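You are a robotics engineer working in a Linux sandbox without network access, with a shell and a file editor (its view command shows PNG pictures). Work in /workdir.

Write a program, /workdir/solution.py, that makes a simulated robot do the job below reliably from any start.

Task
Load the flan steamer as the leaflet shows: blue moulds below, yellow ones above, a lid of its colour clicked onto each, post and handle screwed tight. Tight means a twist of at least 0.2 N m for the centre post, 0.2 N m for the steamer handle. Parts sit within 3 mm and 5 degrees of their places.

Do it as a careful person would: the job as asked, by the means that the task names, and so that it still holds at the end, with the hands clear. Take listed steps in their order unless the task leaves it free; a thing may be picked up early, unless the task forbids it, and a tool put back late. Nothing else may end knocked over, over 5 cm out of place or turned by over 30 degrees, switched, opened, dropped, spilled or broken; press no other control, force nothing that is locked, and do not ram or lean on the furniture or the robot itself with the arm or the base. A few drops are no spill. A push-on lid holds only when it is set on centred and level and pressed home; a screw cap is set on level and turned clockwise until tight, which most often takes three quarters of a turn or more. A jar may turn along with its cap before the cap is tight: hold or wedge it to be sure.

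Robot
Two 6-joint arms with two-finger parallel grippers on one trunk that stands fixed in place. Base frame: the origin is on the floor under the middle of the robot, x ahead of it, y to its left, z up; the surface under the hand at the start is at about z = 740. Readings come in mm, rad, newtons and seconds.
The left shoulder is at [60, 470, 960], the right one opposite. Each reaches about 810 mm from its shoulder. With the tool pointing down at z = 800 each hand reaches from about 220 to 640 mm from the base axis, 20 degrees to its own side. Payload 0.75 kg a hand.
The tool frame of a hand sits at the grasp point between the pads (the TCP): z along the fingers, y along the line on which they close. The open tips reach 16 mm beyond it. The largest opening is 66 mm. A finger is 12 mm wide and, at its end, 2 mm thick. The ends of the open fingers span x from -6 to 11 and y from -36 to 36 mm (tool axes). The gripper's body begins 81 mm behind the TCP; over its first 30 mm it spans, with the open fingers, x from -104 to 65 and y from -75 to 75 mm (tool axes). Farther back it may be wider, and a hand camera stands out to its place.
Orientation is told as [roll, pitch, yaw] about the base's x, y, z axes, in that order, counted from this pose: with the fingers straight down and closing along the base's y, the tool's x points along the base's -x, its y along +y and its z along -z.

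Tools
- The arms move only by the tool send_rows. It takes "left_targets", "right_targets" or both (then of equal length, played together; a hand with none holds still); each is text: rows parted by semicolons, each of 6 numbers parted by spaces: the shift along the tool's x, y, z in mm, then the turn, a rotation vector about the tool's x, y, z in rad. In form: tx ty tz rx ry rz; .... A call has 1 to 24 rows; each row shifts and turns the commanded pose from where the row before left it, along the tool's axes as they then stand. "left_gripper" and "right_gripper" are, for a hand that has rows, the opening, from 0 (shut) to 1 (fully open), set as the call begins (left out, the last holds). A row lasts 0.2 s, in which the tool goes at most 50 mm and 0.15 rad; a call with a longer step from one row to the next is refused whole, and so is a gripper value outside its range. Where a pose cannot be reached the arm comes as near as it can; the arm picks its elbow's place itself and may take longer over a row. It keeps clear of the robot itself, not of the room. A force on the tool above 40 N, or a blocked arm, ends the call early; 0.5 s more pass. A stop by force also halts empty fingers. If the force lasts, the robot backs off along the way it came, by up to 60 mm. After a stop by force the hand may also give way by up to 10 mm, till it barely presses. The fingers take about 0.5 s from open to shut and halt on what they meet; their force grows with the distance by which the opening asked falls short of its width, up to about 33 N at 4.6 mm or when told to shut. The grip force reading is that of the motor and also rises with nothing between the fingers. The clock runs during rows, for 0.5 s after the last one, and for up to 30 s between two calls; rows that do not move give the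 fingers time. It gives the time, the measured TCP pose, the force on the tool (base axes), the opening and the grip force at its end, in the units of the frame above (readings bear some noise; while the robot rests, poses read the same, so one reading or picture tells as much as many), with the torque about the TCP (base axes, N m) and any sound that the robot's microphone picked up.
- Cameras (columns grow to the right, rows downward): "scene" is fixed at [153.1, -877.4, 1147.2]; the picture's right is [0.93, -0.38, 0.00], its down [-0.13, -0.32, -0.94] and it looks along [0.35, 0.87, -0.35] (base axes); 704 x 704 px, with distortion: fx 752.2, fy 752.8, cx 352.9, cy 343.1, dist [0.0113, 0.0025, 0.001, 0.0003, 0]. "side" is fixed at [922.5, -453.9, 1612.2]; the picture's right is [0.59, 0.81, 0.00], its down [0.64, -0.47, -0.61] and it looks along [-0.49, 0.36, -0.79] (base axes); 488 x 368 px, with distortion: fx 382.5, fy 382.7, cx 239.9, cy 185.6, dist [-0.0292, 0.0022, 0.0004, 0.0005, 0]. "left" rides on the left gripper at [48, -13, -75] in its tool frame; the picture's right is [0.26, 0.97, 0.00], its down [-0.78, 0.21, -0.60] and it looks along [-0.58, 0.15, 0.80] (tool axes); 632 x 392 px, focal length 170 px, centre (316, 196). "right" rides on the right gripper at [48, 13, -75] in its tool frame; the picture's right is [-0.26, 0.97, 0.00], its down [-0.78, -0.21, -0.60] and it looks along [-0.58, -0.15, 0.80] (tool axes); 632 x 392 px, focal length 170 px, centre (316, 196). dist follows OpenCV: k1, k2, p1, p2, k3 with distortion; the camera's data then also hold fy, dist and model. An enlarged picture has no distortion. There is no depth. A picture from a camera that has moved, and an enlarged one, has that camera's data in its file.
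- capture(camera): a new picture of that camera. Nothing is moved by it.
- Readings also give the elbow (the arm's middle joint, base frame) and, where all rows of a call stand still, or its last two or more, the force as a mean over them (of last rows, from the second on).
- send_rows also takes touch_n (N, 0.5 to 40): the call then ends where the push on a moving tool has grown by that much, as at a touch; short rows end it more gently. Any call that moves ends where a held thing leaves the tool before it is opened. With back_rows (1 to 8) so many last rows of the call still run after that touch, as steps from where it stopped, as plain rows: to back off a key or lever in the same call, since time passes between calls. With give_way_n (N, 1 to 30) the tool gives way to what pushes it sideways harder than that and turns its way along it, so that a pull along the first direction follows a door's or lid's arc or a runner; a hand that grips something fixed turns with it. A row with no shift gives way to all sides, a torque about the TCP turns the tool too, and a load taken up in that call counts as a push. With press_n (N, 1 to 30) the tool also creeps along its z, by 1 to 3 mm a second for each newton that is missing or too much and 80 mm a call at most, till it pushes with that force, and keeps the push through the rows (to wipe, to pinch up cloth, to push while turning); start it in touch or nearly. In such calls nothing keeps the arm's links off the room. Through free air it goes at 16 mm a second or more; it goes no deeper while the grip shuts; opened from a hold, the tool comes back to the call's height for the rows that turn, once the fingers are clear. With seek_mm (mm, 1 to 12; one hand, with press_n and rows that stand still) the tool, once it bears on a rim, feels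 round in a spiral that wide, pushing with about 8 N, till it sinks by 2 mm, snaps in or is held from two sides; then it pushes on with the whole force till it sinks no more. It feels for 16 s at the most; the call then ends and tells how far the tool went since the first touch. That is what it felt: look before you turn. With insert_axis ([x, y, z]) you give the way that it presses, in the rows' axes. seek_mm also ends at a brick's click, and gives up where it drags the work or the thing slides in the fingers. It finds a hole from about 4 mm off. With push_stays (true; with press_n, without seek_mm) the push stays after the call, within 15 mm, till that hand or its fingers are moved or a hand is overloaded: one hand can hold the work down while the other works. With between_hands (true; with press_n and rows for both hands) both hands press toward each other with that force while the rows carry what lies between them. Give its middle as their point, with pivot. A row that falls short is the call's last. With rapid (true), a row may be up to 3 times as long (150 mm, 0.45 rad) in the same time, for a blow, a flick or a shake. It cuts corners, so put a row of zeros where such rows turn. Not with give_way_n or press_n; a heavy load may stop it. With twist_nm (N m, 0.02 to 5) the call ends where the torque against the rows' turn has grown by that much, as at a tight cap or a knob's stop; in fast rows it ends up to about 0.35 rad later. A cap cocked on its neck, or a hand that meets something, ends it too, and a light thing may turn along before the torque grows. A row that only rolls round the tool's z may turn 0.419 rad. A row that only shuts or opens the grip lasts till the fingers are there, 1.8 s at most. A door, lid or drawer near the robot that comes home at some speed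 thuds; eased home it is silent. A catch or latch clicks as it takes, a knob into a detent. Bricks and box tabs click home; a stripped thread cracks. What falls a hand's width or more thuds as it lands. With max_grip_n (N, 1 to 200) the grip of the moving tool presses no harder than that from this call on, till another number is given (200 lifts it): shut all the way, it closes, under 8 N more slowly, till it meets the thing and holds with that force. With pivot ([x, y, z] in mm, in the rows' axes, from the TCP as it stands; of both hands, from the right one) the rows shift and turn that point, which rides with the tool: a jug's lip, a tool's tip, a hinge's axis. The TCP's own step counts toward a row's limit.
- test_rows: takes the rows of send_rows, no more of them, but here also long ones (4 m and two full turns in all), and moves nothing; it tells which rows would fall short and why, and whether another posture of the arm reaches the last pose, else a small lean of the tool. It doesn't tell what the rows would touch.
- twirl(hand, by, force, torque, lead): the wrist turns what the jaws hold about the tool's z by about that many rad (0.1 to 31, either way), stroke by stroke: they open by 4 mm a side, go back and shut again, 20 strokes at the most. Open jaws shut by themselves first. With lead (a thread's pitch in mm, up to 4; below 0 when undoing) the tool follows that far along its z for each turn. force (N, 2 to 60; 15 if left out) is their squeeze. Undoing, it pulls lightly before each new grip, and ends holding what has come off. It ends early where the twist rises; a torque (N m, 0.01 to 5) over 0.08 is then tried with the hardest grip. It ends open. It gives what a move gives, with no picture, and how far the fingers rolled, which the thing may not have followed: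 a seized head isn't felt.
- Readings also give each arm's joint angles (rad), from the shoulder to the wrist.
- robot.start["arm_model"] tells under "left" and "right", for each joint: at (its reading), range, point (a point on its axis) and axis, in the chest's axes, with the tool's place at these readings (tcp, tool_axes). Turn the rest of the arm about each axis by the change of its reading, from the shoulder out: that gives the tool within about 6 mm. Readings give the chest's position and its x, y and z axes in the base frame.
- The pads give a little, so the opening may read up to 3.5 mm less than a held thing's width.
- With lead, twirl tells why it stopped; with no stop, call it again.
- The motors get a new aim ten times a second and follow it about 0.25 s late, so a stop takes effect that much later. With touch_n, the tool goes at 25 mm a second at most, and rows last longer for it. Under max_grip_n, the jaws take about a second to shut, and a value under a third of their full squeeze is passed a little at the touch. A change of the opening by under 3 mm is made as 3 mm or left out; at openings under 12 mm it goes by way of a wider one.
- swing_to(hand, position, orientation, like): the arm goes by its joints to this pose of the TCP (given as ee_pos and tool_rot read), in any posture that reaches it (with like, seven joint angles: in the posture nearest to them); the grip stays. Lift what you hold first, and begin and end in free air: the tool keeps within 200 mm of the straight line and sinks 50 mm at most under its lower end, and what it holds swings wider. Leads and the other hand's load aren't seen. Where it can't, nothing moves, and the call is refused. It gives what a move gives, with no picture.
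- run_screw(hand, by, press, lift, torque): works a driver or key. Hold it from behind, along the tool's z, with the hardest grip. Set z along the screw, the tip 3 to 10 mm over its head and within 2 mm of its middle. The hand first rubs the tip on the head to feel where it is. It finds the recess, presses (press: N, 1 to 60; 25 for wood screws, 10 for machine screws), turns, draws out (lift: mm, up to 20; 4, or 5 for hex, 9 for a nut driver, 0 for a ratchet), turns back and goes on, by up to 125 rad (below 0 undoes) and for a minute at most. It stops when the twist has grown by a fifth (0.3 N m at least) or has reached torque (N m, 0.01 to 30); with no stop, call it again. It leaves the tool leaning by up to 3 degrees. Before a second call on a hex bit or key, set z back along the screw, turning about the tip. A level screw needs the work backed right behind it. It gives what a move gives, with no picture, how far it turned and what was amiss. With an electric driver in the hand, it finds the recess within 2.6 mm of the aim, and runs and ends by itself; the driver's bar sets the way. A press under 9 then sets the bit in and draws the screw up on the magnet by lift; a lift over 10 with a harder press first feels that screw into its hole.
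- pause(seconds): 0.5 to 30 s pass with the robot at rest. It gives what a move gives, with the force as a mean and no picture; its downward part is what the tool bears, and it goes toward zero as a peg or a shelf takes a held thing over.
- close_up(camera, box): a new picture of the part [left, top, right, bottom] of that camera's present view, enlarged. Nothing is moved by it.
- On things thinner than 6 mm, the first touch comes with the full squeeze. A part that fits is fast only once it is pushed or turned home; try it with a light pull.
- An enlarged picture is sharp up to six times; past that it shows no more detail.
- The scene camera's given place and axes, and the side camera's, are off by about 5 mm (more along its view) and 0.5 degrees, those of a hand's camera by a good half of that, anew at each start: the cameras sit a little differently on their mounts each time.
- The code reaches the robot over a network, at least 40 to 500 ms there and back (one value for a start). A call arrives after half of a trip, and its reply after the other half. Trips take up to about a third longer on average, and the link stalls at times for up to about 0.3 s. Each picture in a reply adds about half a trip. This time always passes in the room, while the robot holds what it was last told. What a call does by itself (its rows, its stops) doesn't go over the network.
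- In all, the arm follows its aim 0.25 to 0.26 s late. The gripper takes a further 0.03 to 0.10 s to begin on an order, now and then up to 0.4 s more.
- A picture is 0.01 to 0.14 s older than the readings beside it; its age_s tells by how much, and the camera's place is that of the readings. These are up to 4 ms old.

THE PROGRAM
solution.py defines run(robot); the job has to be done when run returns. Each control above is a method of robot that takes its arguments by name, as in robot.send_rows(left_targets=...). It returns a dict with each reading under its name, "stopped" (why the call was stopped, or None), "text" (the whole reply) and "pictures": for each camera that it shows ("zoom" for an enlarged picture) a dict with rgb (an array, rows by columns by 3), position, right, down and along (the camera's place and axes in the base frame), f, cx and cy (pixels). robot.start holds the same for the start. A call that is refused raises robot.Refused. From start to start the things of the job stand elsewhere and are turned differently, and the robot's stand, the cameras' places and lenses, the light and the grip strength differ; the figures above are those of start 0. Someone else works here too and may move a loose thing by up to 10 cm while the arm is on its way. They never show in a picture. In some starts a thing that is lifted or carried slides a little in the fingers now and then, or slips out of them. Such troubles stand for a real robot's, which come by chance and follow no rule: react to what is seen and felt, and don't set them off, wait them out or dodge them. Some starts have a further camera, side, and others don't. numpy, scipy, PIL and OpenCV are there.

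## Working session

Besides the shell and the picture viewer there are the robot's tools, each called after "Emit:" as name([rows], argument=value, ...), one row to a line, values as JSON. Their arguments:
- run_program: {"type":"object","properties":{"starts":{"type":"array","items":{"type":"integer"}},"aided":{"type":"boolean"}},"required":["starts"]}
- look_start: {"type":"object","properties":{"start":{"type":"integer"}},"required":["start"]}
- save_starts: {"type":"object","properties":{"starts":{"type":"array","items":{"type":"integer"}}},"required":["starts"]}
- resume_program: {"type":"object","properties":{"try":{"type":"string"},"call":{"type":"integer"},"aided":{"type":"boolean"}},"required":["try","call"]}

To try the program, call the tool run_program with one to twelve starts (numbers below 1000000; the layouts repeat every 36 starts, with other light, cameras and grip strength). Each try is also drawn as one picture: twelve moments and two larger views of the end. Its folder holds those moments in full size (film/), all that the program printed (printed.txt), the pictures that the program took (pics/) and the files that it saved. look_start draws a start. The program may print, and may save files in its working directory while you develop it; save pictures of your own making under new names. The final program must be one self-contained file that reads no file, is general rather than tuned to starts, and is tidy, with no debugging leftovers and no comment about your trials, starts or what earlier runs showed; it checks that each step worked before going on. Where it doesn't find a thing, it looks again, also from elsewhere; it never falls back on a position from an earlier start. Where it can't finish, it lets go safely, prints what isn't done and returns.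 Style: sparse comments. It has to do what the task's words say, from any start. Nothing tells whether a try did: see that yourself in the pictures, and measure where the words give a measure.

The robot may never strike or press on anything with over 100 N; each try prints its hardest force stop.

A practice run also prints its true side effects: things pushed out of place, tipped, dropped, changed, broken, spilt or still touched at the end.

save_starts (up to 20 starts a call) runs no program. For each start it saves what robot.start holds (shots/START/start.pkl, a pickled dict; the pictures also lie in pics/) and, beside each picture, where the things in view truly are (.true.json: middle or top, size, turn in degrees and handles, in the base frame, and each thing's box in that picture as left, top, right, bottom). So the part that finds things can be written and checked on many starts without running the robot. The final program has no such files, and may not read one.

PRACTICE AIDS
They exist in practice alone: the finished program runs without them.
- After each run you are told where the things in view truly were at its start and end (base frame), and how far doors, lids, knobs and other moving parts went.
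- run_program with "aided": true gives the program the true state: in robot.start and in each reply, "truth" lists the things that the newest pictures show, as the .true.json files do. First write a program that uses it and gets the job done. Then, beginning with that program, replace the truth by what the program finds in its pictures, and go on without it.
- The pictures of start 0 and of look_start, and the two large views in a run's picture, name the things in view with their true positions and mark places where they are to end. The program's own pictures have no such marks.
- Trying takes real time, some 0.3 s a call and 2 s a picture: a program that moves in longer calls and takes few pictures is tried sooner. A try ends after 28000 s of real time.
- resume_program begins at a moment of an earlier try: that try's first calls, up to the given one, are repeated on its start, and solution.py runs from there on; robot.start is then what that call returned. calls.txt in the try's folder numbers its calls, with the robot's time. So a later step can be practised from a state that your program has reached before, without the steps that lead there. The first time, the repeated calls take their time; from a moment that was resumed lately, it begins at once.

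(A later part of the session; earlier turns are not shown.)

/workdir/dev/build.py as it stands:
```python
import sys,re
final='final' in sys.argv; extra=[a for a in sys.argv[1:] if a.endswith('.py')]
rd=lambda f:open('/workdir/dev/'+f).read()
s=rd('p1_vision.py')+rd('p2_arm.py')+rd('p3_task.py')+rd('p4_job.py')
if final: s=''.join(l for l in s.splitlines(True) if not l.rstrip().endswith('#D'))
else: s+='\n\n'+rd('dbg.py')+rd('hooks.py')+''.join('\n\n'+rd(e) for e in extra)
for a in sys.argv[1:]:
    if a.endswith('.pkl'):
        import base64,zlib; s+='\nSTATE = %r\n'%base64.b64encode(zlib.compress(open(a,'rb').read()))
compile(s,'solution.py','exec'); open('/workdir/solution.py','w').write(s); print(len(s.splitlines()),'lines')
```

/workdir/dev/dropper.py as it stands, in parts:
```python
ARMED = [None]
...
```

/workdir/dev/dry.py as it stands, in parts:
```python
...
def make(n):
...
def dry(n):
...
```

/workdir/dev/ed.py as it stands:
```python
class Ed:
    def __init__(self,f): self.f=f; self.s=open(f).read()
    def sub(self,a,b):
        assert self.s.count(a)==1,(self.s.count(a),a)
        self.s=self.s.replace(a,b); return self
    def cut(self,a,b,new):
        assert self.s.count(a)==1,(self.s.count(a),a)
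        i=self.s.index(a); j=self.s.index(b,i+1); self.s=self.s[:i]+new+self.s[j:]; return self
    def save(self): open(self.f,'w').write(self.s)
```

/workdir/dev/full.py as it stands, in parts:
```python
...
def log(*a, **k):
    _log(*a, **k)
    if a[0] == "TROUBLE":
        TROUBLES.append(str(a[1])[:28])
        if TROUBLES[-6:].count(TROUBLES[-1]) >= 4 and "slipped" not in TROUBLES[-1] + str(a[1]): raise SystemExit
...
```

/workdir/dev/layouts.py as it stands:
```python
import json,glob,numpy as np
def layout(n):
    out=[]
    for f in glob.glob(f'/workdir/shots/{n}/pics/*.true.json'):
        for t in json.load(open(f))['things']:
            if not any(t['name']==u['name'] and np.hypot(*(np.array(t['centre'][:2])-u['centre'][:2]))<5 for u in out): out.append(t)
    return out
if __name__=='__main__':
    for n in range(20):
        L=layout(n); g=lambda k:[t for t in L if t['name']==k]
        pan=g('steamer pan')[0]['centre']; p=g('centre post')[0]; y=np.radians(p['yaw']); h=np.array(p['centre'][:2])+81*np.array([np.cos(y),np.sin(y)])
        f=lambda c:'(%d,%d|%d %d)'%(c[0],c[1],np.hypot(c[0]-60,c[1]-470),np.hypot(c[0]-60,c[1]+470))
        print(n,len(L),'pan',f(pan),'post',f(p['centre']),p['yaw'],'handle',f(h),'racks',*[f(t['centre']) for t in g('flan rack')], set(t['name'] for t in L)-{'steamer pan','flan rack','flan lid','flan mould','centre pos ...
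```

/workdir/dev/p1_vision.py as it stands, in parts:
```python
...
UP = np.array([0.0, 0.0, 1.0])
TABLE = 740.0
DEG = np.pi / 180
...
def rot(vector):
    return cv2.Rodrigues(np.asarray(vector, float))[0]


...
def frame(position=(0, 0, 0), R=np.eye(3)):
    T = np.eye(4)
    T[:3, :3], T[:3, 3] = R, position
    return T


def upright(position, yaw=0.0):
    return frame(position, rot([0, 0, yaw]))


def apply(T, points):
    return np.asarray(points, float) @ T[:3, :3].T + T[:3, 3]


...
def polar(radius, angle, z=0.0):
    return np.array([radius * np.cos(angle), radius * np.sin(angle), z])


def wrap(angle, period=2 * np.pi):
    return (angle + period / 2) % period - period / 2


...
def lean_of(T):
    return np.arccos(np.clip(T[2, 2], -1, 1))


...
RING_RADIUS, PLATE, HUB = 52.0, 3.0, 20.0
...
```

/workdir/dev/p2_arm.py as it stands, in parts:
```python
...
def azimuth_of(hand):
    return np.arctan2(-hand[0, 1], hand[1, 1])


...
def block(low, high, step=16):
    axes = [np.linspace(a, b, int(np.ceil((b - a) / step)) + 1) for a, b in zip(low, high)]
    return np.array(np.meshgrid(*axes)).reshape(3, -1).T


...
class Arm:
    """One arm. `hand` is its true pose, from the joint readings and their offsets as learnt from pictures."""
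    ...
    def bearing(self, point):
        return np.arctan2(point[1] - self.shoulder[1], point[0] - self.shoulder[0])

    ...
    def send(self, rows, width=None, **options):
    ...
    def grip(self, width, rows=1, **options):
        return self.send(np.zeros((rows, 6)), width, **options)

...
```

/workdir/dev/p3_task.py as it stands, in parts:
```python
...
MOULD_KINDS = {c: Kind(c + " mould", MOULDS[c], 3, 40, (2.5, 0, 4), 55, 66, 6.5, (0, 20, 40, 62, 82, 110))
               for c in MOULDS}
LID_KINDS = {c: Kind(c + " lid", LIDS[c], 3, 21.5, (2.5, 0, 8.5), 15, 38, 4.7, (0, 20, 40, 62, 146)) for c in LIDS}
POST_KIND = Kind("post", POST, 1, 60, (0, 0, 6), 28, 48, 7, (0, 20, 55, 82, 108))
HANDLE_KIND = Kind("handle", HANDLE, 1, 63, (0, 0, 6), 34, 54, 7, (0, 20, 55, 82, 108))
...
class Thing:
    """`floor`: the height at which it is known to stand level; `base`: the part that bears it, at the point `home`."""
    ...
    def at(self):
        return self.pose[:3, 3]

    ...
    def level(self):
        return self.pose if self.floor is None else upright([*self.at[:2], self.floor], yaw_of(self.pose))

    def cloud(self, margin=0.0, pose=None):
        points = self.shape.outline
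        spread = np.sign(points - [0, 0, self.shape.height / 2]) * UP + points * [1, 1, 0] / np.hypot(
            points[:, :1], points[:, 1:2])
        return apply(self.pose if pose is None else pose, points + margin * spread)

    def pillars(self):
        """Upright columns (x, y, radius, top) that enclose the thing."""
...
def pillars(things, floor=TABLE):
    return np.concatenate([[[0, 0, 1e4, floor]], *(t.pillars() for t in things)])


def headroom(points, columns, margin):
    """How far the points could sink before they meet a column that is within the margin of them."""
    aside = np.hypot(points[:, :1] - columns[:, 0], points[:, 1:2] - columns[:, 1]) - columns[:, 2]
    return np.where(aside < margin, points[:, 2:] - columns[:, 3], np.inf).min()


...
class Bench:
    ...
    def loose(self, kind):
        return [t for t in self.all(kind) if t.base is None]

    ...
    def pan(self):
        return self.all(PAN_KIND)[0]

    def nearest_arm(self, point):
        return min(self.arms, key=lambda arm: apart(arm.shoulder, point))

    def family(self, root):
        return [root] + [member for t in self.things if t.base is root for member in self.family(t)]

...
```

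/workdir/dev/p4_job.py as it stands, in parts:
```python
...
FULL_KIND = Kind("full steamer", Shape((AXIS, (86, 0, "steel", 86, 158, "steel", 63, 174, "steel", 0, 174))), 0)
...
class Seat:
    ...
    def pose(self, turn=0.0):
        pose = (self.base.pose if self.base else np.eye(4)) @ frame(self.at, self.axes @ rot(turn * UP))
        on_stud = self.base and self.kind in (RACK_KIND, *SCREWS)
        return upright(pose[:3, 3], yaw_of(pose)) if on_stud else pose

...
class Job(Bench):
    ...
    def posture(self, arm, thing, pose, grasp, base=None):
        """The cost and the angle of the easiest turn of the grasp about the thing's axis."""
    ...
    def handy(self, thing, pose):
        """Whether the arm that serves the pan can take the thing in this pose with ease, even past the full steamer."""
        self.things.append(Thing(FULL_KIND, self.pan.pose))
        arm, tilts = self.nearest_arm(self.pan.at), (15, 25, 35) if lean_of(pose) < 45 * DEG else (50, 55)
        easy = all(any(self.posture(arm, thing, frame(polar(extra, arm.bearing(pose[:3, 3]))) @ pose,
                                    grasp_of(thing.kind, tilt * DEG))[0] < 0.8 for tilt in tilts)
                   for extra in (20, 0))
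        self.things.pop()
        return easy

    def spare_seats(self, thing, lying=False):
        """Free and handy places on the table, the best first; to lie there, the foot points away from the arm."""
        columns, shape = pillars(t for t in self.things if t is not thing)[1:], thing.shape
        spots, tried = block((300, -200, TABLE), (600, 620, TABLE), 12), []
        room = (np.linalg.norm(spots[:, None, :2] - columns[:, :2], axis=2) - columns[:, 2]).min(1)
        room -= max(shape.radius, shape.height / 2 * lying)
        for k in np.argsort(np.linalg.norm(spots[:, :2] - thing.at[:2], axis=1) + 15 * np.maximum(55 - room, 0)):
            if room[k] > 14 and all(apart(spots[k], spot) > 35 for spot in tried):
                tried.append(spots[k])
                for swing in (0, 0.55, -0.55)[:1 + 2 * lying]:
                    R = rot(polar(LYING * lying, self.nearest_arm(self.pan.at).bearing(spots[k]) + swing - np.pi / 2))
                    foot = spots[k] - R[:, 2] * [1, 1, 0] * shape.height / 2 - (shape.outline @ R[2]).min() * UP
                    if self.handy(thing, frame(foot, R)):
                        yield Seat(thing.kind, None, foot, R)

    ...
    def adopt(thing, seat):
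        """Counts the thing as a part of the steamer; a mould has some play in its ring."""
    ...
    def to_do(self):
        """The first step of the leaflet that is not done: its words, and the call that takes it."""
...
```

```bash
cd /workdir/dev; sed -n 301,560p p4_job.py; cat dry.py dropper.py hooks.py lg.sh
```

```text
    def click_on(self, arm, seat):
        """Presses the held lid until it clicks."""
        lid = arm.load
        for attempt in range(3):
            if attempt:
                self.insert(arm, seat)
            before, arm.load = arm.hand, None
            try:
                for force in (8, 15, 21, 26, 30, 33):
                    if not arm.snapped:
                        arm.push(-force * UP, lid.kind.pad)
                        log("   press", force, arm.hand[:3, 3] - before[:3, 3], arm.reply[arm.name + "_wrist_force"], arm.snapped)  #D
            except Stopped:
                arm.sync()
                arm.move(before, pace=8, free=False)
            arm.push(-2 * UP, lid.kind.pad)
            if arm.snapped:
                return self.adopt(lid, seat)
            arm.load = lid
            arm.move(raised(before, 10), pace=10)
        raise Trouble(f"the {lid.kind.name} didn't click")

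    def check(self, arm, thing, seat):
        """Looks whether the thing that was let go sits in its seat."""
        view, rack = arm.view(np.r_[seat.surroundings(12), thing.cloud(5)]), thing.kind is RACK_KIND
        if not rack:
            self.sight_family(arm, view, seat.root(), 4)
        guess = seat.pose(yaw_of(thing.pose) - yaw_of(seat.pose()))
        spread = (2, 1.5, 0.008, 0.03) if thing.kind in SCREWS else (3, 3, 0.03, 0.03)
        fit = self.fit(view, thing, guess, spread=spread, search=4, search_yaw=0.35 * rack)
        show("check " + thing.kind.name, fit)  #D
        log("   placed", difference(fit.pose, guess) * [1, 1, 1, 57, 57, 57])  #D
        if not (fit.good(0.4 if thing.kind in SCREWS else 0.55) and seat.takes(fit.pose, 4 + 2 * rack, 4, 6 * DEG)):
            self.forget(thing)
            raise Trouble(f"the {thing.kind.name} doesn't sit in its place")
        thing.pose = fit.pose
        self.adopt(thing, seat)

    @staticmethod
    def adopt(thing, seat):
        """Counts the thing as a part of the steamer; a mould has some play in its ring."""
        pose = seat.pose(yaw_of(thing.pose) - yaw_of(seat.pose()))
        play = (thing.at - pose[:3, 3]) * [1, 1, 0] * (thing.kind in MOULD_KINDS.values())
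        sunk = (LID_REST - LID_HOME) * UP * (thing.kind in LID_KINDS.values())
        thing.pose = frame(play / max(np.linalg.norm(play) / PLAY, 1) - sunk) @ pose
        thing.base, thing.home, thing.floor = seat.base, seat.at, None
        if thing.kind is RACK_KIND:
            thing.floor = TABLE + BOSS + (HUB + POST_HEAD) * (seat.base.kind is POST_KIND)

    def stroke(self, thing, least):
        """An arm and a tilt with which the thing can be turned about its axis, and half the angle of a stroke."""
        pose = upright(thing.at)
        for half in [h for h in (2.75, 1.4, 1.0, 0.7, 0.5, 0.3) if h >= least or h == 0.3]:
            for tilt in np.array([0] if half > 2 else [5, 10, 15, 20, 25, 30, 35]) * DEG:
                for arm in sorted(self.arms, key=lambda arm: apart(arm.shoulder, thing.at)):
                    hands = [pose @ grasp_of(thing.kind, tilt, arm.bearing(thing.at) + part * half)
                             for part in (1, -1, 0.5, -0.5, 0)]
                    if all(self.fits(arm, hand, thing, pose, thing.base, 6) for hand in hands):
                        return arm, tilt, half
        raise Trouble(f"no hand can turn the {thing.kind.name}")

    def swing(self, arm, axis, angle, width=None, **options):
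        """Turns the hand about an upright axis, anticlockwise."""
        n = int(abs(angle) / 0.135) + 1
        poses = [about(axis, angle * (k + 1) / n) @ arm.hand for k in range(n)]
        arm.move(*poses, width=width, free=width is not None, **options)

    def align(self, rack):
        """Turns the rack on its stud, by its hub or by a lid's knob, to stand to the pan's ears as the leaflet shows."""
        arm = self.nearest_arm(rack.at)
        self.tune(arm)
        self.look_from(arm, rack.at, 330)
        view = arm.view(np.r_[rack.cloud(20), self.pan.cloud(22)])
        self.sight_family(arm, view, rack, 20)
        self.pan.pose = upright(self.pan.at, self.heading(view))
        angle, members = wrap(yaw_of(self.pan.pose) - yaw_of(rack.pose), 120 * DEG), self.family(rack)
        log("ALIGN", angle / DEG, rack.trims)  #D
        if abs(angle) < (2 + 0.8 * rack.trims) * DEG or rack.trims > 4:
            if abs(angle) > 5 * DEG:
                print(f"A rack stands turned by {abs(angle) / DEG:.0f} degrees from the leaflet's picture.")
            rack.aligned_with, rack.trims = len(members), 0
            return
        rack.trims += 1
        knobs = [t for t in members if t.kind in LID_KINDS.values()]
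        if knobs:
            thing = min(knobs, key=lambda t: apart(t.at, arm.shoulder))
            tilt, (_, turn) = min(((tilt, self.posture(arm, thing, thing.pose, grasp_of(thing.kind, tilt), thing.base))
                                   for tilt in TILTS[:8]), key=lambda option: option[1][0])
            if turn is None:
                raise Trouble("no hand can turn the rack")
            angle = np.clip(angle, -0.3, 0.3)
        else:
            thing, (arm, tilt, half) = rack, self.stroke(rack, 0.5)
            angle = np.clip(angle, -2 * half, 2 * half)
            turn = arm.bearing(rack.at) - angle / 2 - yaw_of(rack.pose)
        look = lambda search: self.sight_family(arm, arm.view(rack.cloud(search + 5)), rack, search)
        self.take_hold(arm, thing, grasp_of(thing.kind, tilt, turn), look)
        goal = yaw_of(rack.pose) + angle
        self.close(arm, thing)
        for _ in range(4):
            self.swing(arm, rack.at, angle)
            self.carry_along(rack, about(rack.at, angle * (abs(angle) > 0.07)) @ rack.pose)
            look(4)
            angle = wrap(goal - yaw_of(rack.pose))
            log("   left to turn", angle / DEG)  #D
            if abs(angle) < 0.9 * DEG:
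                break
        self.let_go(arm, thing)

    def tighten(self, screw):
        """Runs the post or the handle down its thread stroke by stroke, then twists it tight in small steps."""
        rack, kind = screw.base, screw.kind
        arm, tilt, half = self.stroke(screw, 0)
        log("TIGHTEN", arm.name, tilt / DEG, half)  #D
        self.tune(arm)

        def look(search):
            self.sight_family(arm, arm.view(np.r_[rack.cloud(search), screw.cloud(5)]), rack, search)
            screw.pose = upright(screw.at, yaw_of(screw.pose))

        def turn_to(spin, width=None, pace=0.41, **options):
            """Spin counts anticlockwise from the arm's own bearing."""
            if tilt == 0:
                return arm.roll(arm.side * arm.q[5] - spin, width, pace, **options)
            now = wrap(azimuth_of(arm.hand) - arm.bearing(screw.at))
            poses = [upright(screw.at) @ grasp_of(kind, tilt, arm.bearing(screw.at) + s)
                     for s in np.linspace(now, spin, int(abs(spin - now) / min(pace, 0.135)) + 2)[1:]]
            arm.move(*poses, width=width, free=width is not None, **options)

        self.take_hold(arm, screw, grasp_of(kind, tilt, arm.bearing(screw.at) - yaw_of(screw.pose)), look)
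        gape, limit = kind.width + 13, screw.turned + 2.5 * FREE_RUN
        while screw.turned < limit and not screw.tight:
            turn_to(half, gape)
            self.close(arm, screw)
            screw.turned += 2 * half
            turn_to(-half, pace=0.41 if screw.turned < FREE_RUN else 0.05, twist_nm=0.11)
            log("   stroke", screw.turned, arm.q[5], arm.reply[arm.name + "_ft_torque"], arm.hand[:3, 3] - screw.at, arm.reply["stopped"])  #D
            if arm.reply["stopped"] or arm.reply[arm.name + "_ft_torque"][2] > 0.8 * TIGHT:
                arm.grip(gape)
                arm.sync()
                turn_to(min(half, 0.5), gape)
                self.close(arm, screw)
                screw.tight = self.twist_home(arm, screw, tilt)
            arm.grip(gape)
        screw.home = HUB * UP
        screw.pose = upright(apply(rack.pose, screw.home), yaw_of(screw.pose))
        self.let_go(arm, screw)
        if not screw.tight:
            raise Trouble(f"the {kind.name} doesn't get tight")

    def twist_home(self, arm, screw, tilt):
        """The post is twisted harder, so that it doesn't turn on with the upper rack when the handle gets tight."""
        twists, enough = [], 5 if screw.kind is POST_KIND else 2
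        while len(twists) < 10 + enough and np.sum(np.array(twists) >= TIGHT) < enough:
            if tilt == 0:
                arm.roll(0.045)
            else:
                self.swing(arm, screw.at, -0.045)
            twists.append(arm.reply[arm.name + "_ft_torque"][2])
        log("   twists", twists)  #D
        return np.sum(np.array(twists) >= TIGHT) >= 2

    def sitter(self, seat):
        return next((t for t in self.all(seat.kind) if t.base is seat.base
                     and apart(t.at, seat.pose()[:3, 3]) < 20), None)

    def to_do(self):
        """The first step of the leaflet that is not done: its words, and the call that takes it."""
        base, height = self.pan, BOSS
        for colour, screw_kind in STOREYS:
            seats = [Seat(RACK_KIND, base, height * UP)]
            rack = self.sitter(seats[0])
            if rack:
                seats = [Seat(MOULD_KINDS[colour], rack, ring) for ring in RINGS]
                if all(map(self.sitter, seats)):
                    seats = [Seat(LID_KINDS[colour], self.sitter(seat), LID_REST * UP) for seat in seats]
                if all(map(self.sitter, seats)):
                    seats = [Seat(screw_kind, rack, (HUB + THREAD) * UP)]
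                if rack.aligned_with < len(self.family(rack)) in (1, 7):
                    return "turning the rack", self.align, rack
            free = [seat for seat in seats if not self.sitter(seat)]
            if free:
                return f"setting a {free[0].kind.name} in its place", self.mount, free
            base, height = self.sitter(seats[0]), POST_HEAD
            if not base.tight:
                return f"tightening the {screw_kind.name}", self.tighten, base
            if not self.handle_ready and self.loose(HANDLE_KIND):
                return "bringing the handle within reach", self.bring_forward, self.loose(HANDLE_KIND)[0]
        return None

    def recover(self):
        """Frees the hands after a step that went wrong; a load is stood on the table."""
        for arm in self.arms:
            if arm in self.parked:
                continue
            thing = arm.load
            if thing and arm.width < 0.6 * thing.kind.width:
                thing.pose, arm.load = arm.hand @ thing.held, None
                self.forget(thing)
            if not arm.load and arm.width > 6:
                arm.grip(arm.width + 14, 2)
            if arm.path([raised(arm.hand, 45)], 15):
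                arm.sync()
                if arm.hand[2, 3] < TABLE + 200:
                    arm.move(raised(arm.hand, 45), pace=15)
            else:
                arm.untwist()
            if arm.load:
                self.sight_load(arm, arm.view(thing.cloud(12, arm.hand @ thing.held)))
                self.set_aside(arm, self.spare_seats(thing, lean_of(inv(thing.held) @ frame(R=DOWN)) > 58 * DEG))

    def work(self):
        """Gives None when all is done, else the step at which it gave up."""
        words, setbacks, upset, sought = "finding the parts", 0, False, []
        while setbacks < 25:
            try:
                if upset:
                    self.recover()
                    upset = False
                if self.missing(PAN_KIND):
                    self.survey()
                for kind in KINDS:
                    if self.missing(kind) and kind not in sought:
                        self.search(kind)
                    sought = [k for k in {*sought, kind} if self.missing(k)]
                mark(self, words)  #D
                if not self.to_do():
                    return None
                words, step, subject = self.to_do()
                if step == self.mount and not self.loose(subject[0].kind):
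                    return f"{words} (none was found)"
                step(subject)
            except (Trouble, self.robot.Refused) as trouble:
                print(f"While {words}: {trouble}.")
                log("TROUBLE", trouble)  #D
                setbacks, upset = setbacks + 1, True
        return words

    def withdraw(self):
        """Takes both hands clear; a load that is left is set down first."""
        for attempt in range(3):
            try:
                if attempt or any(arm.load for arm in self.arms):
                    self.recover()
                for arm in self.arms:
                    if arm not in self.parked:
                        self.park(arm)
                return
            except (Trouble, self.robot.Refused) as trouble:
                print(f"While withdrawing: {trouble}.")


def run(robot):
    job = Job(robot)
    undone = job.work()
    job.withdraw()
    print(f"Not done: {undone}, and all that follows." if undone else "The steamer is loaded.")
import sys,pickle,time
for f in ('p1_vision.py','p2_arm.py','p3_task.py','p4_job.py'): exec(open(f).read())
from layouts import layout
log=record=show=mark=lambda *a,**k:None
class R: pass
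def make(n):
    r=R(); r.start=pickle.load(open(f'../shots/{n}/start.pkl','rb')); job=Job(r); cnt={'flan mould':0,'flan lid':0}
    for t in layout(n):
        c=t['centre']; k={'steamer pan':PAN_KIND,'flan rack':RACK_KIND,'centre post':POST_KIND}.get(t['name'])
        if k is None:
            cnt[t['name']]+=1; k=(MOULD_KINDS if 'mould' in t['name'] else LID_KINDS)[['blue','yellow'][cnt[t['name']]%2]]
        z=STAND_TOP if k is POST_KIND else TABLE
        job.things.append(Thing(k,upright((c[0],c[1],z),(t['yaw']+90)*DEG*(k is RACK_KIND)),z))
        if k is POST_KIND:
            h=np.array([c[0],c[1],z])+polar(81,t['yaw']*DEG); job.things+=[Thing(HANDLE_KIND,upright(h),z),Thing(STAND_KIND,upright([*h[:2],TABLE],t['yaw']*DEG+np.pi))]
    pass
    return job
def dry(n):
    job=make(n); out=[]; st={}
    def pick(arm,thing,grasp,learn=True):
        thing.held,arm.load=inv(grasp),thing; st['t']=thing; thing.floor=None; st['hand']=thing.level()@grasp
        out.append('%s:%s%d/%d'%(thing.kind.name.split()[-1][:1].upper(),arm.name[0],round(np.arcsin(-grasp[2,0])/DEG),wrap(azimuth_of(st['hand'])-arm.bearing(thing.at))/DEG))
    def insert(arm,seat):
        t=arm.load; turn=job.posture(arm,t,seat.pose(),inv(t.held),seat.base)[1]; t.pose=seat.pose(turn); out[-1]+='>%d'%(wrap(azimuth_of(t.pose@inv(t.held))-arm.bearing(t.at))/DEG); arm.load=None; st['pose']=t.pose
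    def aside(arm,seats):
        t=arm.load; t.pose=next(iter(seats)).pose(); t.floor=TABLE; arm.load=None; out[-1]+='>T(%d,%d)'%tuple(t.at[:2])
    def check(arm,t,seat): t.pose=st['pose']; job.adopt(t,seat)
    def align(r):
        r.aligned_with=len(job.family(r))
        if r.aligned_with>1: return
        a,t,h=job.stroke(r,0.5); r.pose=upright(r.at); out.append('[%s%d,%.1f]'%(a.name[0],t/DEG+.5,h))
    def tighten(s):
        s.pose=upright(apply(s.base.pose,HUB*UP)); a,t,h=job.stroke(s,0); s.tight=True; out.append('[%s%d,%.1f]'%(a.name[0],t/DEG+.5,h))
    no=lambda *a,**k:None
    job.pick,job.insert,job.set_aside,job.check,job.align,job.tighten=pick,insert,aside,check,align,tighten
    job.tune=job.look_at_stud=job.let_go=no; job.click_on=lambda arm,seat: check(arm,st['t'],seat)
    t0=time.time()
    try:
        while job.to_do() and len(out)<40:
            w,step,sub=job.to_do(); step(sub)
    except Trouble as e: out.append('FAIL '+str(e))
    print(n,'%.0fs'%(time.time()-t0),*out,flush=True)
if __name__=='__main__':
    for n in sys.argv[1:]: dry(int(n))
ARMED = [None]
_play = Arm.play
def play(self, rows, width, **options):
    if ARMED[0] is None or not self.load or len(rows) < 6:
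        return _play(self, rows, width, **options)
    k, ARMED[0] = max(int(ARMED[0] * (len(rows) - 2)), 1), None
    _play(self, rows[:k], width, **options)
    log("DROP", self.load.kind.name, (self.hand @ self.load.held)[:3, 3])
    self.send(rows[k:k + 2], min(self.width + 12, 66))
    self.grip(0, 3)
Arm.play = play


import pickle, time
from PIL import Image
np.set_printoptions(linewidth=220, suppress=True, precision=1)
LOG = open("log.txt", "w")
COUNT = [0]


def log(*a, level=1):
    print(*[round(float(v), 2) if isinstance(v, (float, np.floating)) else v for v in a], file=LOG, flush=True)


def show(name, *fits):
    COUNT[0] += 1
    im = None
    for f in fits:
        im = overlay(f, None, im)
    cv2.putText(im, "%d %s " % (COUNT[0], name) + " ".join("%.2f/%d" % (f.share, f.count) for f in fits), (4, im.shape[0] - 6), 0, 0.5, (255, 255, 0))
    Image.fromarray(im).save("v%03d.jpg" % COUNT[0], quality=88)
    log("  v%03d" % COUNT[0], name, *["| %s lean %.1f yaw %.1f sh %.2f n %d" % (f.pose[:3, 3], lean_of(f.pose) / DEG, yaw_of(f.pose) / DEG, f.share, f.count) for f in fits])


FITS = []
_view_init, _fit_init, _show = View.__init__, Fit.__init__, show
def _vi(self, picture, pose, hidden=()):
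    _view_init(self, picture, pose, hidden); self.src = (list(picture["position"]), picture["f"], picture["cx"], picture["cy"]); self.hidden = hidden
def _fi(self, view, pose, parts, others=(), *a, **k):
    self.args = (pose, a, k, view.pose); _fit_init(self, view, pose, parts, others, *a, **k)
View.__init__, Fit.__init__ = _vi, _fi
def show(name, f):
    _show(name, f)
    nm = lambda L: [([k.name for k in ALL_KINDS() if k.shape is s][0], p) for s, p in L]
    with open("fits.pkl", "ab") as o:
        pickle.dump(dict(n=COUNT[0], name=name, src=f.view.src, hidden=f.view.hidden, args=f.args, parts=nm(f.parts), others=nm(f.others), pose=f.pose, share=f.share), o)


def snap(robot, name, centre, size=160, camera="scene"):
    p = robot.start["pictures"][camera]
    d = np.array(centre) - p["position"]
    z = d @ p["along"]
    u, v, h = p["cx"] + p["f"] * (d @ p["right"]) / z, p["cy"] + p["f"] * (d @ p["down"]) / z, p["f"] * size / z / 2
    r = robot.close_up(camera=camera, box=[int(u - h), int(v - h), int(u - h) + int(2 * h), int(v - h) + int(2 * h)])
    COUNT[0] += 1
    im = r["pictures"]["zoom"]["rgb"].copy()
    cv2.putText(im, "%d %s" % (COUNT[0], name), (4, 16), 0, 0.6, (255, 255, 0))
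    Image.fromarray(im).save("s%03d.jpg" % COUNT[0], quality=88)
    return r


RECORDS = []


def record(arm, r):
    extra = [l for l in r["text"].split("\n") if not l.startswith(("left_", "right_", "time", "chest", "left joints", "right joints", "truth"))]
    if extra and hasattr(arm, "aim"):
        log("  TEXT", r["time"], extra, [k for k in r if not k.startswith(("left", "right", "time", "chest")) and k not in ("text", "stopped", "pictures", "truth")])
    if hasattr(arm, "aim"):
        RECORDS.append((arm.name, r["time"], arm.q, arm.aim.copy(), arm.jacobian(arm.q, arm.fk(arm.q)[:3, 3]), r[arm.name + "_wrist_force"], r[arm.name + "_ft_torque"]))
        pickle.dump(RECORDS, open("records.pkl", "wb"))


class Counted:
    def __init__(self, robot, calls=0):
        self.inner, self.start, self.Refused, self.calls, self.spent = robot, robot.start, robot.Refused, calls, {}
        self.seen = []

    def __getattr__(self, name):
        def call(**kw):
            t = time.time()
            r = getattr(self.inner, name)(**kw)
            self.calls += 1
            if r.get("truth") and r.get("pictures"): self.seen = r["truth"]
            s = self.spent.setdefault(name, [0, 0]); s[0] += 1; s[1] += round(time.time() - t, 2)
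            return r
        return call


def plain(x, seen):
    """Object graph -> picklable data that names its classes."""
    if isinstance(x, Kind):
        return ("kind", x.name)
    if isinstance(x, Shape):
        return ("shape", [k.name for k in ALL_KINDS() if k.shape is x][0])
    if isinstance(x, Counted):
        return ("robot",)
    if type(x).__name__ in ("Job", "Bench", "Arm", "Thing", "Seat"):
        if id(x) not in seen:
            seen[id(x)] = None
            seen[id(x)] = (type(x).__name__, {k: plain(v, seen) for k, v in vars(x).items() if k != "reply"})
        return ("obj", id(x))
    if isinstance(x, (list, tuple)):
        return ("seq", [plain(v, seen) for v in x])
    if isinstance(x, dict):
        return ("dict", [(plain(k, seen), plain(v, seen)) for k, v in x.items()])
    return ("val", x)


def ALL_KINDS():
    return [v for v in globals().values() if isinstance(v, Kind)] + [*MOULD_KINDS.values(), *LID_KINDS.values()]


def mark(job, name):
    seen = {}
    root = plain(job, seen)
    start = dict(job.robot.start); start["pictures"] = {k: dict(v, rgb=v["rgb"].shape) for k, v in start["pictures"].items()}
    pickle.dump((root, seen, start, job.robot.calls, COUNT[0]), open("state%d.pkl" % job.robot.calls, "wb"))
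    log("MARK", name, "call", job.robot.calls, "t", job.left.reply["time"] if job.left.reply["time"] > job.right.reply["time"] else job.right.reply["time"], {k: (v[0], round(v[1])) for k, v in job.robot.spent.items()})


def restore(robot):
    import base64, zlib
    root, seen, start, calls, COUNT[0] = pickle.loads(zlib.decompress(base64.b64decode(STATE)))
    start["pictures"] = {k: dict(v, rgb=np.zeros(v["rgb"], np.uint8)) for k, v in start["pictures"].items()}
    robot = Counted(robot, calls); robot.start = start
    made = {i: object.__new__(globals()[c]) for i, (c, _) in seen.items()}
    def build(x):
        t = x[0]
        if t in ("kind", "shape"):
            k = [k for k in ALL_KINDS() if k.name == x[1]][0]
            return k if t == "kind" else k.shape
        return robot if t == "robot" else made[x[1]] if t == "obj" else [build(v) for v in x[1]] if t == "seq" else {build(k): build(v) for k, v in x[1]} if t == "dict" else x[1]
    for i, (c, d) in seen.items():
        vars(made[i]).update({k: build(v) for k, v in d.items()})
    job = build(root)
    r = robot.pause(seconds=0.5)
    for a in job.arms:
        a.take(r)
    return job
#!/bin/bash
grep -v "TEXT\|^   slid\|  move\|TRUTH\|   settle " /workdir/runs/$1/log.txt | sed 's/ {.swing_to.*//' | cut -c1-${2:-170}
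```

```bash
cd /workdir/dev; python build.py full.py; time python dry.py 0 6 10 13; ls ../runs | tail -5; ls ../shots | tr '\n' ' '
```

```text
1923 lines
0 11s R:r25/1>0 [l0,2.8] M:r10/1>0 M:l25/-2>0 M:l15/0>2 L:l15/-1>0 L:l15/1>0 L:l10/0>2 P:l30/-1>0 [l0,2.8] H:l40/0>T(396,-116) R:l15/-1>0 [l0,2.8] M:l15/0>0 M:l10/0>0 M:l10/0>2 L:r20/0>0 L:r15/2>T(300,-164) L:r5/2>T(300,-45) L:l30/0>0 L:l15/0>2 H:l30/0>0 [l0,2.8]
6 9s R:r25/0>0 [l0,2.8] M:r15/0>0 M:l25/2>0 M:l20/0>2 L:l20/0>0 L:l15/-1>0 L:l10/-19>2 P:l20/0>0 [l0,2.8] H:l30/1>T(600,204) R:l15/0>0 [l0,2.8] M:l15/1>0 M:l15/0>0 M:l10/0>2 L:r25/2>0 L:r15/0>T(396,-128) L:r5/0>T(300,-57) L:l30/0>0 L:l15/0>2 H:l15/1>0 [l0,2.8]
10 13s R:r15/0>T(456,-57) R:l25/-1>2 [l0,2.8] M:r15/1>T(312,-164) M:l30/-1>-1 M:l15/0>0 M:l15/0>-1 L:l20/0>0 L:l10/-1>-1 L:l5/1>-1 P:l15/0>2 [l0,2.8] H:l30/0>T(528,-9) R:l15/0>2 [l0,2.8] M:l15/1>0 M:l10/0>-1 M:l5/1>-1 L:r40/-2>0 L:r15/0>T(420,-104) L:r15/0>T(312,-164) L:l30/-1>0 L:l30/-2>-1 H:l25/0>2 [l0,2.8]
13 10s R:r25/-1>0 [l0,2.8] M:r15/1>0 M:r10/0>T(300,-57) M:l35/0>2 M:l15/0>0 L:l35/2>2 L:l30/0>0 L:l15/-2>0 P:l25/0>0 [l0,2.8] H:l35/0>T(564,192) R:l15/0>0 [l0,2.8] M:l15/0>0 M:l15/1>0 M:l15/-12>2 L:r20/-2>0 L:r10/1>T(324,-128) L:r15/1>T(300,-21) L:l20/1>0 L:l15/3>2 H:l15/-1>0 [l0,2.8]
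026_start49
026_start51
026_start52
026_start54
026_start55
0 1 10 11 12 13 14 15 16 17 18 19 2 3 4 5 6 7 8 9 
real	0m43.687s
user	0m43.538s
sys	0m0.208s
```

```bash
cd /workdir/dev; cat > dry2.py <<'EOF'
import sys
exec(open('dry.py').read().split("def dry(n)")[0])
def rest(shape, centre, heading, lean):
    R = rot(polar(lean, heading - np.pi/2))
    return frame(centre - R[:,2]*[1,1,0]*shape.height/2 - (shape.outline@R[2]).min()*UP, R)
def trial(n, what, seed):
    rng=np.random.default_rng(seed)
    job=make(n); out=[]; st={}
    def pick(arm,thing,grasp,learn=True):
        st['hand']=thing.level()@grasp; thing.held,arm.load=inv(grasp),thing; st['t']=thing; thing.floor=None
        out.append('%s:%s%d/%d'%(thing.kind.name.split()[-1][:1].upper(),arm.name[0],round(np.arctan2(-grasp[2,0],-grasp[2,2])/DEG),wrap(azimuth_of(st['hand'])-arm.bearing(thing.at))/DEG))
    def insert(arm,seat):
        t=arm.load; turn=job.posture(arm,t,seat.pose(),inv(t.held),seat.base)[1]; t.pose=seat.pose(turn); out[-1]+='>%d'%(wrap(azimuth_of(t.pose@inv(t.held))-arm.bearing(t.at))/DEG); arm.load=None; st['pose']=t.pose
    def aside(arm,seats):
        t=arm.load; s=next(iter(seats)); turn=job.posture(arm,t,s.pose(),inv(t.held))[1]; t.pose=s.pose(turn); t.floor=TABLE if lean_of(t.pose)<DEG else None; arm.load=None; out[-1]+='>T(%d,%d%s)'%(*t.at[:2],'' if t.floor else ' lying')
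    def check(arm,t,seat): t.pose=st['pose']; job.adopt(t,seat)
    def align(r):
        r.aligned_with=len(job.family(r))
        if r.aligned_with>1: return
        r.pose=upright(r.at)
    def tighten(s):
        s.pose=upright(apply(s.base.pose,HUB*UP)); s.tight=True
    no=lambda *a,**k:None
    job.pick,job.insert,job.set_aside,job.check,job.align,job.tighten=pick,insert,aside,check,align,tighten
    job.tune=job.look_at_stud=job.let_go=no; job.click_on=lambda arm,seat: check(arm,st['t'],seat)
    # fast-forward
    kind={'mould':MOULD_KINDS['blue'],'ymould':MOULD_KINDS['yellow'],'post':POST_KIND,'handle':HANDLE_KIND,'lid':LID_KINDS['blue']}[what]
    job.handle_ready=True
    while True:
        w,step,sub=job.to_do()
        if step==job.mount:
            if sub[0].kind is kind: break
            t=job.loose(sub[0].kind)[0]; t.pose=sub[0].pose(); job.adopt(t,sub[0])
        else: step(sub)
    t=job.loose(kind)[int(rng.integers(len(job.loose(kind))))]
    cols=pillars(u for u in job.things if u is not t)[1:]
    for k in range(1000):
        c=t.at*[1,1,0]+TABLE*UP+np.r_[rng.normal(0,45,2),0] if rng.random()<0.6 else job.pan.at+polar(rng.uniform(130,200),rng.uniform(0,7))
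        h=rng.uniform(0,2*np.pi)
        t.pose=rest(t.shape,c,h,(108 if what=='xx' else 83)*DEG); t.floor=None
        if headroom(t.cloud(),cols,0)>0 and 270<c[0]<720: break
    t0=time.time(); head='%d %s at(%d,%d) head %d:'%(n,what,c[0],c[1],wrap(h-job.nearest_arm(c).bearing(c))/DEG)
    try:
        while t.base is None and len(out)<6:
            w,step,sub=job.to_do(); step(sub)
    except Trouble as e: out.append('FAIL '+str(e))
    print(head,'%.0fs'%(time.time()-t0),*out,flush=True)
if __name__=='__main__':
    for s in range(int(sys.argv[2]),int(sys.argv[3])): trial(s%20,sys.argv[1],s)
EOF
(timeout 560 python dry2.py mould 0 30 > o1.txt 2>&1 &) ; timeout 560 python dry2.py post 30 60 > o2.txt 2>&1; sleep 3; cat o1.txt o2.txt
```

```text
0 mould at(328,-235) head -108: 6s M:r55/74>T(384,-93) M:r15/-2>0 M:l20/0>0
1 mould at(538,275) head -140: 15s FAIL the blue mould can't be taken where it lies
2 mould at(380,-398) head -156: 7s M:r40/25>T(300,-9) M:r15/1>0 M:l15/0>0 M:l15/-1>2
3 mould at(395,-284) head 5: 16s FAIL the blue mould can't be taken where it lies
4 mould at(373,-133) head -93: 11s M:r40/89>T(300,-152) M:l25/-1>-1
5 mould at(370,230) head 56: 13s M:l45/-125>T(600,204) M:r15/0>0 M:l15/1>0
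6 mould at(550,150) head -29: 1s FAIL the blue mould can't be taken where it lies
7 mould at(438,264) head 136: 16s M:l55/-45>T(432,287) M:r15/2>0 M:l15/-2>0 M:l15/1>2
8 mould at(550,-25) head -89: 1s FAIL the blue mould can't be taken where it lies
9 mould at(608,124) head 34: 7s M:l-45/32>T(456,322) M:r25/2>1 M:r30/-26>1 M:l20/0>2
10 mould at(311,-185) head 136: 6s M:r40/-46>T(384,2) M:l15/0>0 M:l15/0>-1
11 mould at(393,-212) head 15: 21s FAIL the blue mould can't be taken where it lies
12 mould at(484,216) head 156: 1s FAIL the blue mould can't be taken where it lies
13 mould at(392,260) head 60: 3s M:l40/-123>T(420,287) M:r15/1>0 M:l35/0>2 M:l15/1>0
14 mould at(272,-331) head -162: 9s M:r40/19>T(384,-93) M:r15/-1>0 M:l20/0>0
15 mould at(590,154) head -164: 19s FAIL the blue mould can't be taken where it lies
16 mould at(412,-67) head 17: 7s M:r55/-163>T(300,180) M:r15/1>0 M:r15/0>T(360,-140) M:l30/-1>2 M:l15/0>0
17 mould at(359,-333) head 52: 10s M:r-45/49>T(300,-21) M:r15/-2>0 M:l20/0>0 M:l15/-1>2
18 mould at(507,234) head -5: 16s FAIL the blue mould can't be taken where it lies
19 mould at(290,21) head 174: 6s M:r55/-134>T(300,13) M:r25/29>-2 M:l20/-1>0 M:l15/2>-1
0 mould at(362,-225) head 108: 7s M:r40/-74>T(384,-93) M:r15/-2>0 M:l20/0>0
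1 mould at(552,293) head 4: 19s M:l55/-176>T(552,346) M:r35/-2>T(300,85) M:l15/0>0 M:l15/0>-1
2 mould at(340,-317) head 136: 8s M:r50/-46>T(300,-9) M:r15/1>0 M:l15/0>0 M:l15/-1>2
3 mould at(537,229) head -98: 21s M:l40/84>T(576,251) M:r25/-28>-2 M:l15/0>0 M:l15/-2>-1
4 mould at(556,267) head -179: 18s FAIL the blue mould can't be taken where it lies
5 mould at(346,-180) head 82: 2s FAIL the blue mould can't be taken where it lies
6 mould at(456,-206) head -100: 7s M:r50/81>T(300,-21) M:r15/0>0 M:l20/0>0 M:l15/-1>2
7 mould at(486,231) head -21: 15s M:l50/160>T(300,-152) M:r15/9>0 M:l25/-1>0
8 mould at(639,74) head -133: 0s FAIL the blue mould can't be taken where it lies
9 mould at(379,-235) head 10: 23s FAIL the blue mould can't be taken where it lies
10 post at(398,355) head -109: 42s P:l40/78>T(396,370) P:l15/1>2
11 post at(439,-54) head 122: 0s FAIL the post can't be taken where it lies
12 post at(342,209) head -121: 15s P:l55/63>T(300,192) P:l15/0>0
13 post at(660,210) head -141: 27s FAIL the post can't be taken where it lies
14 post at(549,281) head -104: 26s P:l50/80>T(528,239) P:l15/1>0
15 post at(641,142) head 10: 1s P:l55/-169>T(600,192) P:l15/2>0
16 post at(303,-14) head -106: 34s P:r40/78>T(336,-57) P:l15/2>0
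17 post at(605,0) head -17: 7s P:r-35/-16>T(396,-104) P:l25/0>0
18 post at(275,92) head -125: 21s FAIL the post can't be taken where it lies
19 post at(602,240) head 105: 18s FAIL the post can't be taken where it lies
0 post at(610,134) head 52: 1s FAIL the post can't be taken where it lies
1 post at(556,321) head -45: 7s P:l-45/-41>T(456,406) P:l15/0>2
2 post at(375,189) head 109: 2s FAIL the post can't be taken where it lies
3 post at(571,148) head -25: 10s FAIL the post can't be taken where it lies
4 post at(683,196) head 145: 0s FAIL the post can't be taken where it lies
5 post at(589,154) head -160: 0s FAIL the post can't be taken where it lies
6 post at(395,207) head -98: 1s FAIL the post can't be taken where it lies
7 post at(465,230) head -20: 21s P:l55/162>T(540,227) P:l15/1>0
8 post at(645,114) head -78: 0s FAIL the post can't be taken where it lies
9 post at(576,-68) head -39: 1s FAIL the post can't be taken where it lies
10 post at(295,59) head 50: 11s P:l-45/46>T(396,370) P:l15/1>2
11 post at(593,-125) head -35: 17s P:r-45/-33>T(384,-104) P:l25/0>0
12 post at(290,0) head -61: 12s P:r-35/-56>T(312,-33) P:l15/-1>0
13 post at(673,218) head -88: 0s FAIL the post can't be taken where it lies
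14 post at(597,222) head -127: 20s FAIL the post can't be taken where it lies
15 post at(448,270) head 110: 25s FAIL the post can't be taken where it lies
16 post at(583,198) head -118: 21s FAIL the post can't be taken where it lies
17 post at(290,-48) head 170: 25s FAIL the post can't be taken where it lies
18 post at(364,197) head 91: 2s P:l45/-94>T(420,275) P:l15/-1>0
19 post at(663,253) head 155: 0s FAIL the post can't be taken where it lies
```

```bash
cd /workdir/dev; python - <<'EOF'
from ed import Ed
Ed('p4_job.py').sub("bearing(spots[k]) + swing - np.pi / 2))","bearing(spots[k]) + swing + np.pi / 2))").sub("to lie there, the foot points away from the arm","to lie there, the foot points toward the arm").save()
EOF
sed -i "s/if __name__=='__main__':/if __name__=='__main__' and len(sys.argv)>4:\n    for s in sys.argv[2:]: trial(int(s)%20,sys.argv[1],int(s))\nelif __name__=='__main__':/" dry2.py
(timeout 560 python dry2.py mould 1 3 6 11 15 18 24 25 29 > o1.txt 2>&1 &) ; timeout 560 python dry2.py post 33 38 39 43 54 55 56 57 > o2.txt 2>&1; sleep 20; cat o1.txt o2.txt
```

```text
1 mould at(538,275) head -140: 37s M:l-90/-138>T(409,465 lying) M:l35/0>T(468,465) M:r35/-2>T(348,13) M:l20/-2>0 M:l15/-2>-1 M:l15/0>-1
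3 mould at(395,-284) head 5: 6s FAIL the blue mould can't be taken where it lies
6 mould at(550,150) head -29: 1s FAIL the blue mould can't be taken where it lies
11 mould at(393,-212) head 15: 8s FAIL the blue mould can't be taken where it lies
15 mould at(590,154) head -164: 6s FAIL the blue mould can't be taken where it lies
18 mould at(507,234) head -5: 24s M:l60/175>T(435,330 lying) M:l50/0>T(504,334) M:r20/-2>0 M:l15/-2>0 M:l15/1>2
4 mould at(556,267) head -179: 24s M:l90/0>T(410,532 lying) M:l45/0>T(516,513) M:l30/0>-1 M:l15/-1>0 M:l15/0>-1
5 mould at(346,-180) head 82: 2s FAIL the blue mould can't be taken where it lies
9 mould at(379,-235) head 10: 8s FAIL the blue mould can't be taken where it lies
13 post at(660,210) head -141: 7s FAIL the post can't be taken where it lies
18 post at(275,92) head -125: 49s P:l90/60>T(419,445 lying) P:l40/0>T(492,441) P:l15/-1>0
19 post at(602,240) head 105: 35s P:l90/-78>T(410,339 lying) P:l50/0>T(492,334) P:l15/2>1
3 post at(571,148) head -25: 45s P:l75/157>T(407,445 lying) P:l40/0>T(444,441) P:l15/0>1
14 post at(597,222) head -127: 49s P:l90/55>T(383,435 lying) P:l40/0>T(468,358) P:l15/0>0
15 post at(448,270) head 110: 39s P:l90/-76>T(410,339 lying) P:l50/0>T(456,311) P:l15/1>0
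16 post at(583,198) head -118: 51s P:l90/65>T(418,476 lying) P:l45/0>T(492,417) P:l15/1>0
17 post at(290,-48) head 170: 46s P:l90/122>T(430,476 lying) P:l40/0>T(528,441) P:l15/-1>0
```

```bash
cd /workdir/runs; for d in */; do d=${d%/}; [ -f $d/log.txt ] && grep -q "DROP" $d/log.txt && continue; [ -f $d/log.txt ] && grep -n -B4 "TROUBLE.*slipped" $d/log.txt | grep -v TRUTH | sed "s/^/$d /" | cut -c1-230; done | head -80
```

```text
019_start0 225-  v107 sight blue mould | [312.9 170.3 740.5] lean 0.2 yaw 2.9 sh 0.97 n 335
019_start0 226-  move l 3 [-1.1  0.6  0.6] dq [ 0. -4.  4.  9.  2. -3.] by [  0.  70.   2.   0. -76.   0.] F [1.9, -1.1, 2.5]
019_start0 227-gripped blue mould 54.9 33.1
019_start0 228-  TEXT 159.9 ['stopped in row 3 (left hand): the held thing left the tool; the commanded pose is now the measured one'] ['stopped in row 3 (left hand)']
019_start0 229:TROUBLE the blue mould slipped out of the fingers
020_start0 90-  move r 3 [-3.2 -2.9 -5.4] dq [  0.   6.   6. -10.   2.  10.] by [  0. -56.   1. -30.  54.  32.] F [4.9, 3.0, -6.0]
020_start0 91-  v029 held rack | [ 503.9 -180.2  761.3] lean 1.0 yaw -37.0 sh 0.95 n 240
020_start0 92-   slid [-0.1  0.4 -0.  -0.  -0.1  0. ] w 20.7
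020_start0 93-  TEXT 99.4 ['stopped in row 7 (right hand): the held thing left the tool; the commanded pose is now the measured one'] ['stopped in row 7 (right hand)']
020_start0 94:TROUBLE the rack slipped out of the fingers
022_start6 653-  v197 sight handle | [579.6  24.9 754.2] lean 0.4 yaw 1.9 sh 0.48 n 149
022_start6 654-  move l 3 [1.2 1.3 1.5] dq [-4. -5.  5.  6. -4. -8.] by [  7.  35.  42. -26. -81.  46.] F [0.9, -0.6, 2.2]
022_start6 655-gripped handle 34.6 31.2
022_start6 656-  TEXT 439.8 ['stopped in row 3 (left hand): the held thing left the tool; the commanded pose is now the measured one'] ['stopped in row 3 (left hand)']
022_start6 657:TROUBLE the handle slipped out of the fingers
023_start0 377-   slid [-0.   0.   0.1 -0.2  0.   0.1] w 14.8
023_start0 378-  move r 6 [1.7 0.9 2. ] dq [-2. -2. -4.  3.  1.  0.] by [  11.  106.   20.  -31. -123.   27.] F [0.7, -0.5, 2.6]
023_start0 379-   touch 7 8.98 [0.7, -0.5, 2.6]
023_start0 380-  TEXT 276.8 ['stopped in row 1 (right hand): the held thing left the tool; the commanded pose is now the measured one'] ['stopped in row 1 (right hand)']
023_start0 381:TROUBLE the blue lid slipped out of the fingers
023_start6 528-  move l 2 [ 0.1  2.  -0.8] dq [-5. -2.  5.  6.  0.  0.] by [  5. -18.  15.   0.   0.   0.] F [11.8, -7.3, -0.4]
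023_start6 529-  v172 sight post | [582.8 103.7 753.7] lean 0.2 yaw -10.1 sh 0.77 n 188
023_start6 530-  move l 4 [ 0.2  3.  -1.2] dq [-3. -4. 11. -3. -4.  2.] by [   6.   60.   76.  -10. -142.    0.] F [1.3, -0.6, 1.4]
023_start6 531-gripped post 28.6 31.4
023_start6 532:TROUBLE the post slipped out of the fingers
026_start48 204-  move l 2 [-0.7 -0.4 -0.2] dq [ 0.  1. -1.  3.  3. -1.] by [  0. -64.  -8.   0.  72.   0.] F [0.0, -0.3, -4.5]
026_start48 205-  v065 held blue mould | [428.1 273.1 764.7] lean 0.2 yaw -5.5 sh 0.88 n 256
026_start48 206-   slid [-0.5  0.3 -0.3 -0.1 -0.2  0. ] w 55.1
026_start48 207-  TEXT 243.3 ['stopped in row 5 (left hand): the held thing left the tool; the commanded pose is now the measured one'] ['stopped in row 5 (left hand)']
026_start48 208:TROUBLE the blue mould slipped out of the fingers
026_start48 --
026_start48 594-  v180 sight post | [609.1 115.5 752.8] lean 0.1 yaw 12.8 sh 0.77 n 170
026_start48 595-  move l 3 [-1.5 -1.1 -0.1] dq [ 2.  1. -2.  0.  5.  2.] by [  -2.   53.   77.    0. -134.    0.] F [-0.5, -0.7, 1.2]
026_start48 596-gripped post 28.4 32.8
026_start48 597-  TEXT 583.6 ['stopped in row 3 (left hand): the held thing left the tool; the commanded pose is now the measured one'] ['stopped in row 3 (left hand)']
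026_start48 598:TROUBLE the post slipped out of the fingers
```

```bash
cd /workdir/dev; python - <<'EOF'
from ed import Ed
e=Ed('p4_job.py')
e.sub('''        """Whether the arm that serves the pan can take the thing in this pose with ease, even past the full steamer."""
        self.things.append(Thing(FULL_KIND, self.pan.pose))
        arm, tilts = self.nearest_arm(self.pan.at), (15, 25, 35) if lean_of(pose) < 45 * DEG else (50, 55)
''','''        """Whether the thing can be taken with ease, even past the full steamer; standing, by the arm nearest the pan."""
        self.things.append(Thing(FULL_KIND, self.pan.pose))
        point, tilts = (self.pan.at, (15, 25, 35)) if lean_of(pose) < 45 * DEG else (pose[:3, 3], (50, 55))
        arm = self.nearest_arm(point)
''')
e.sub("self.nearest_arm(self.pan.at).bearing(spots[k]) + swing","self.nearest_arm(spots[k]).bearing(spots[k]) + swing")
e.sub("spots, tried = block((300, -200, TABLE), (600, 620, TABLE), 12), []","spots, tried = block((300, -200 - 220 * lying, TABLE), (600, 620, TABLE), 12), []")
e.save()
EOF
(timeout 560 python dry2.py mould 3 11 15 29 1 > o1.txt 2>&1 &) ; timeout 560 python dry2.py post 33 38 57 58 59 > o2.txt 2>&1; sleep 20; cat o1.txt o2.txt
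```

```text
3 mould at(395,-284) head 5: 13s M:r75/-175>T(354,-253 lying) M:r40/0>T(300,49) M:r25/4>-2 M:l15/0>0 M:l15/0>-1
11 mould at(393,-212) head 15: 12s M:r90/-165>T(285,-209 lying) M:r40/0>T(300,2) M:r10/-16>0 M:l15/-1>0 M:l15/-2>2
15 mould at(590,154) head -164: 10s FAIL the blue mould can't be taken where it lies
9 mould at(379,-235) head 10: 12s M:r75/-170>T(354,-230 lying) M:r45/0>T(300,13) M:r25/2>1 M:l15/2>0 M:l20/2>2
1 mould at(538,275) head -140: 42s M:l-90/-138>T(409,464 lying) M:l35/0>T(456,429) M:r35/-2>T(348,13) M:l20/-2>0 M:l15/-2>-1 M:l15/0>-1
13 post at(660,210) head -141: 8s FAIL the post can't be taken where it lies
18 post at(275,92) head -125: 45s P:l90/60>T(431,412 lying) P:l50/0>T(540,417) P:l15/1>0
17 post at(290,-48) head 170: 20s P:r90/-10>T(267,-229 lying) P:r40/0>T(336,-128) P:l25/0>0
18 post at(364,197) head 91: 2s P:l45/-94>T(420,275) P:l15/-1>0
19 post at(663,253) head 155: 0s FAIL the post can't be taken where it lies
```

```bash
cd /workdir/dev; cat > x10.py <<'EOF'
PLAN = {}
_pick, _bring, _amove = Job.pick, Job.bring, Arm.move
def pick(self, arm, thing, grasp, learn=True):
    if not PLAN:
        rng = np.random.default_rng(int(abs(sum(self.robot.start["left_joint angles"]) * 1e3) + self.robot.start["pictures"]["scene"]["f"] * 10))
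        names = ["blue mould", "blue lid", "post", "yellow mould", "yellow lid", "handle", "rack"]
        PLAN.update(rng=rng, kinds=list(rng.choice(names, 3, replace=False, p=[.2, .1, .2, .15, .1, .2, .05])))
        log("PLAN", PLAN["kinds"])
    now = thing.kind.name in PLAN["kinds"] and (thing.kind.count == 1 or len(self.loose(thing.kind)) == 1 or PLAN["rng"].random() < 0.4)
    _pick(self, arm, thing, grasp, learn)
    if now:
        PLAN["kinds"].remove(thing.kind.name)
        if PLAN["rng"].random() < 0.4:
            log("DROP at lift", thing.kind.name, (arm.hand @ thing.held)[:3, 3])
            arm.send(np.zeros((2, 6)), min(arm.width + 12, 66))
            arm.grip(0, 3)
        ARMED[0] = PLAN["rng"].uniform(0, 0.6)
Job.pick = pick
EOF
python build.py full.py dropper.py x10.py
```

```text
1957 lines
```

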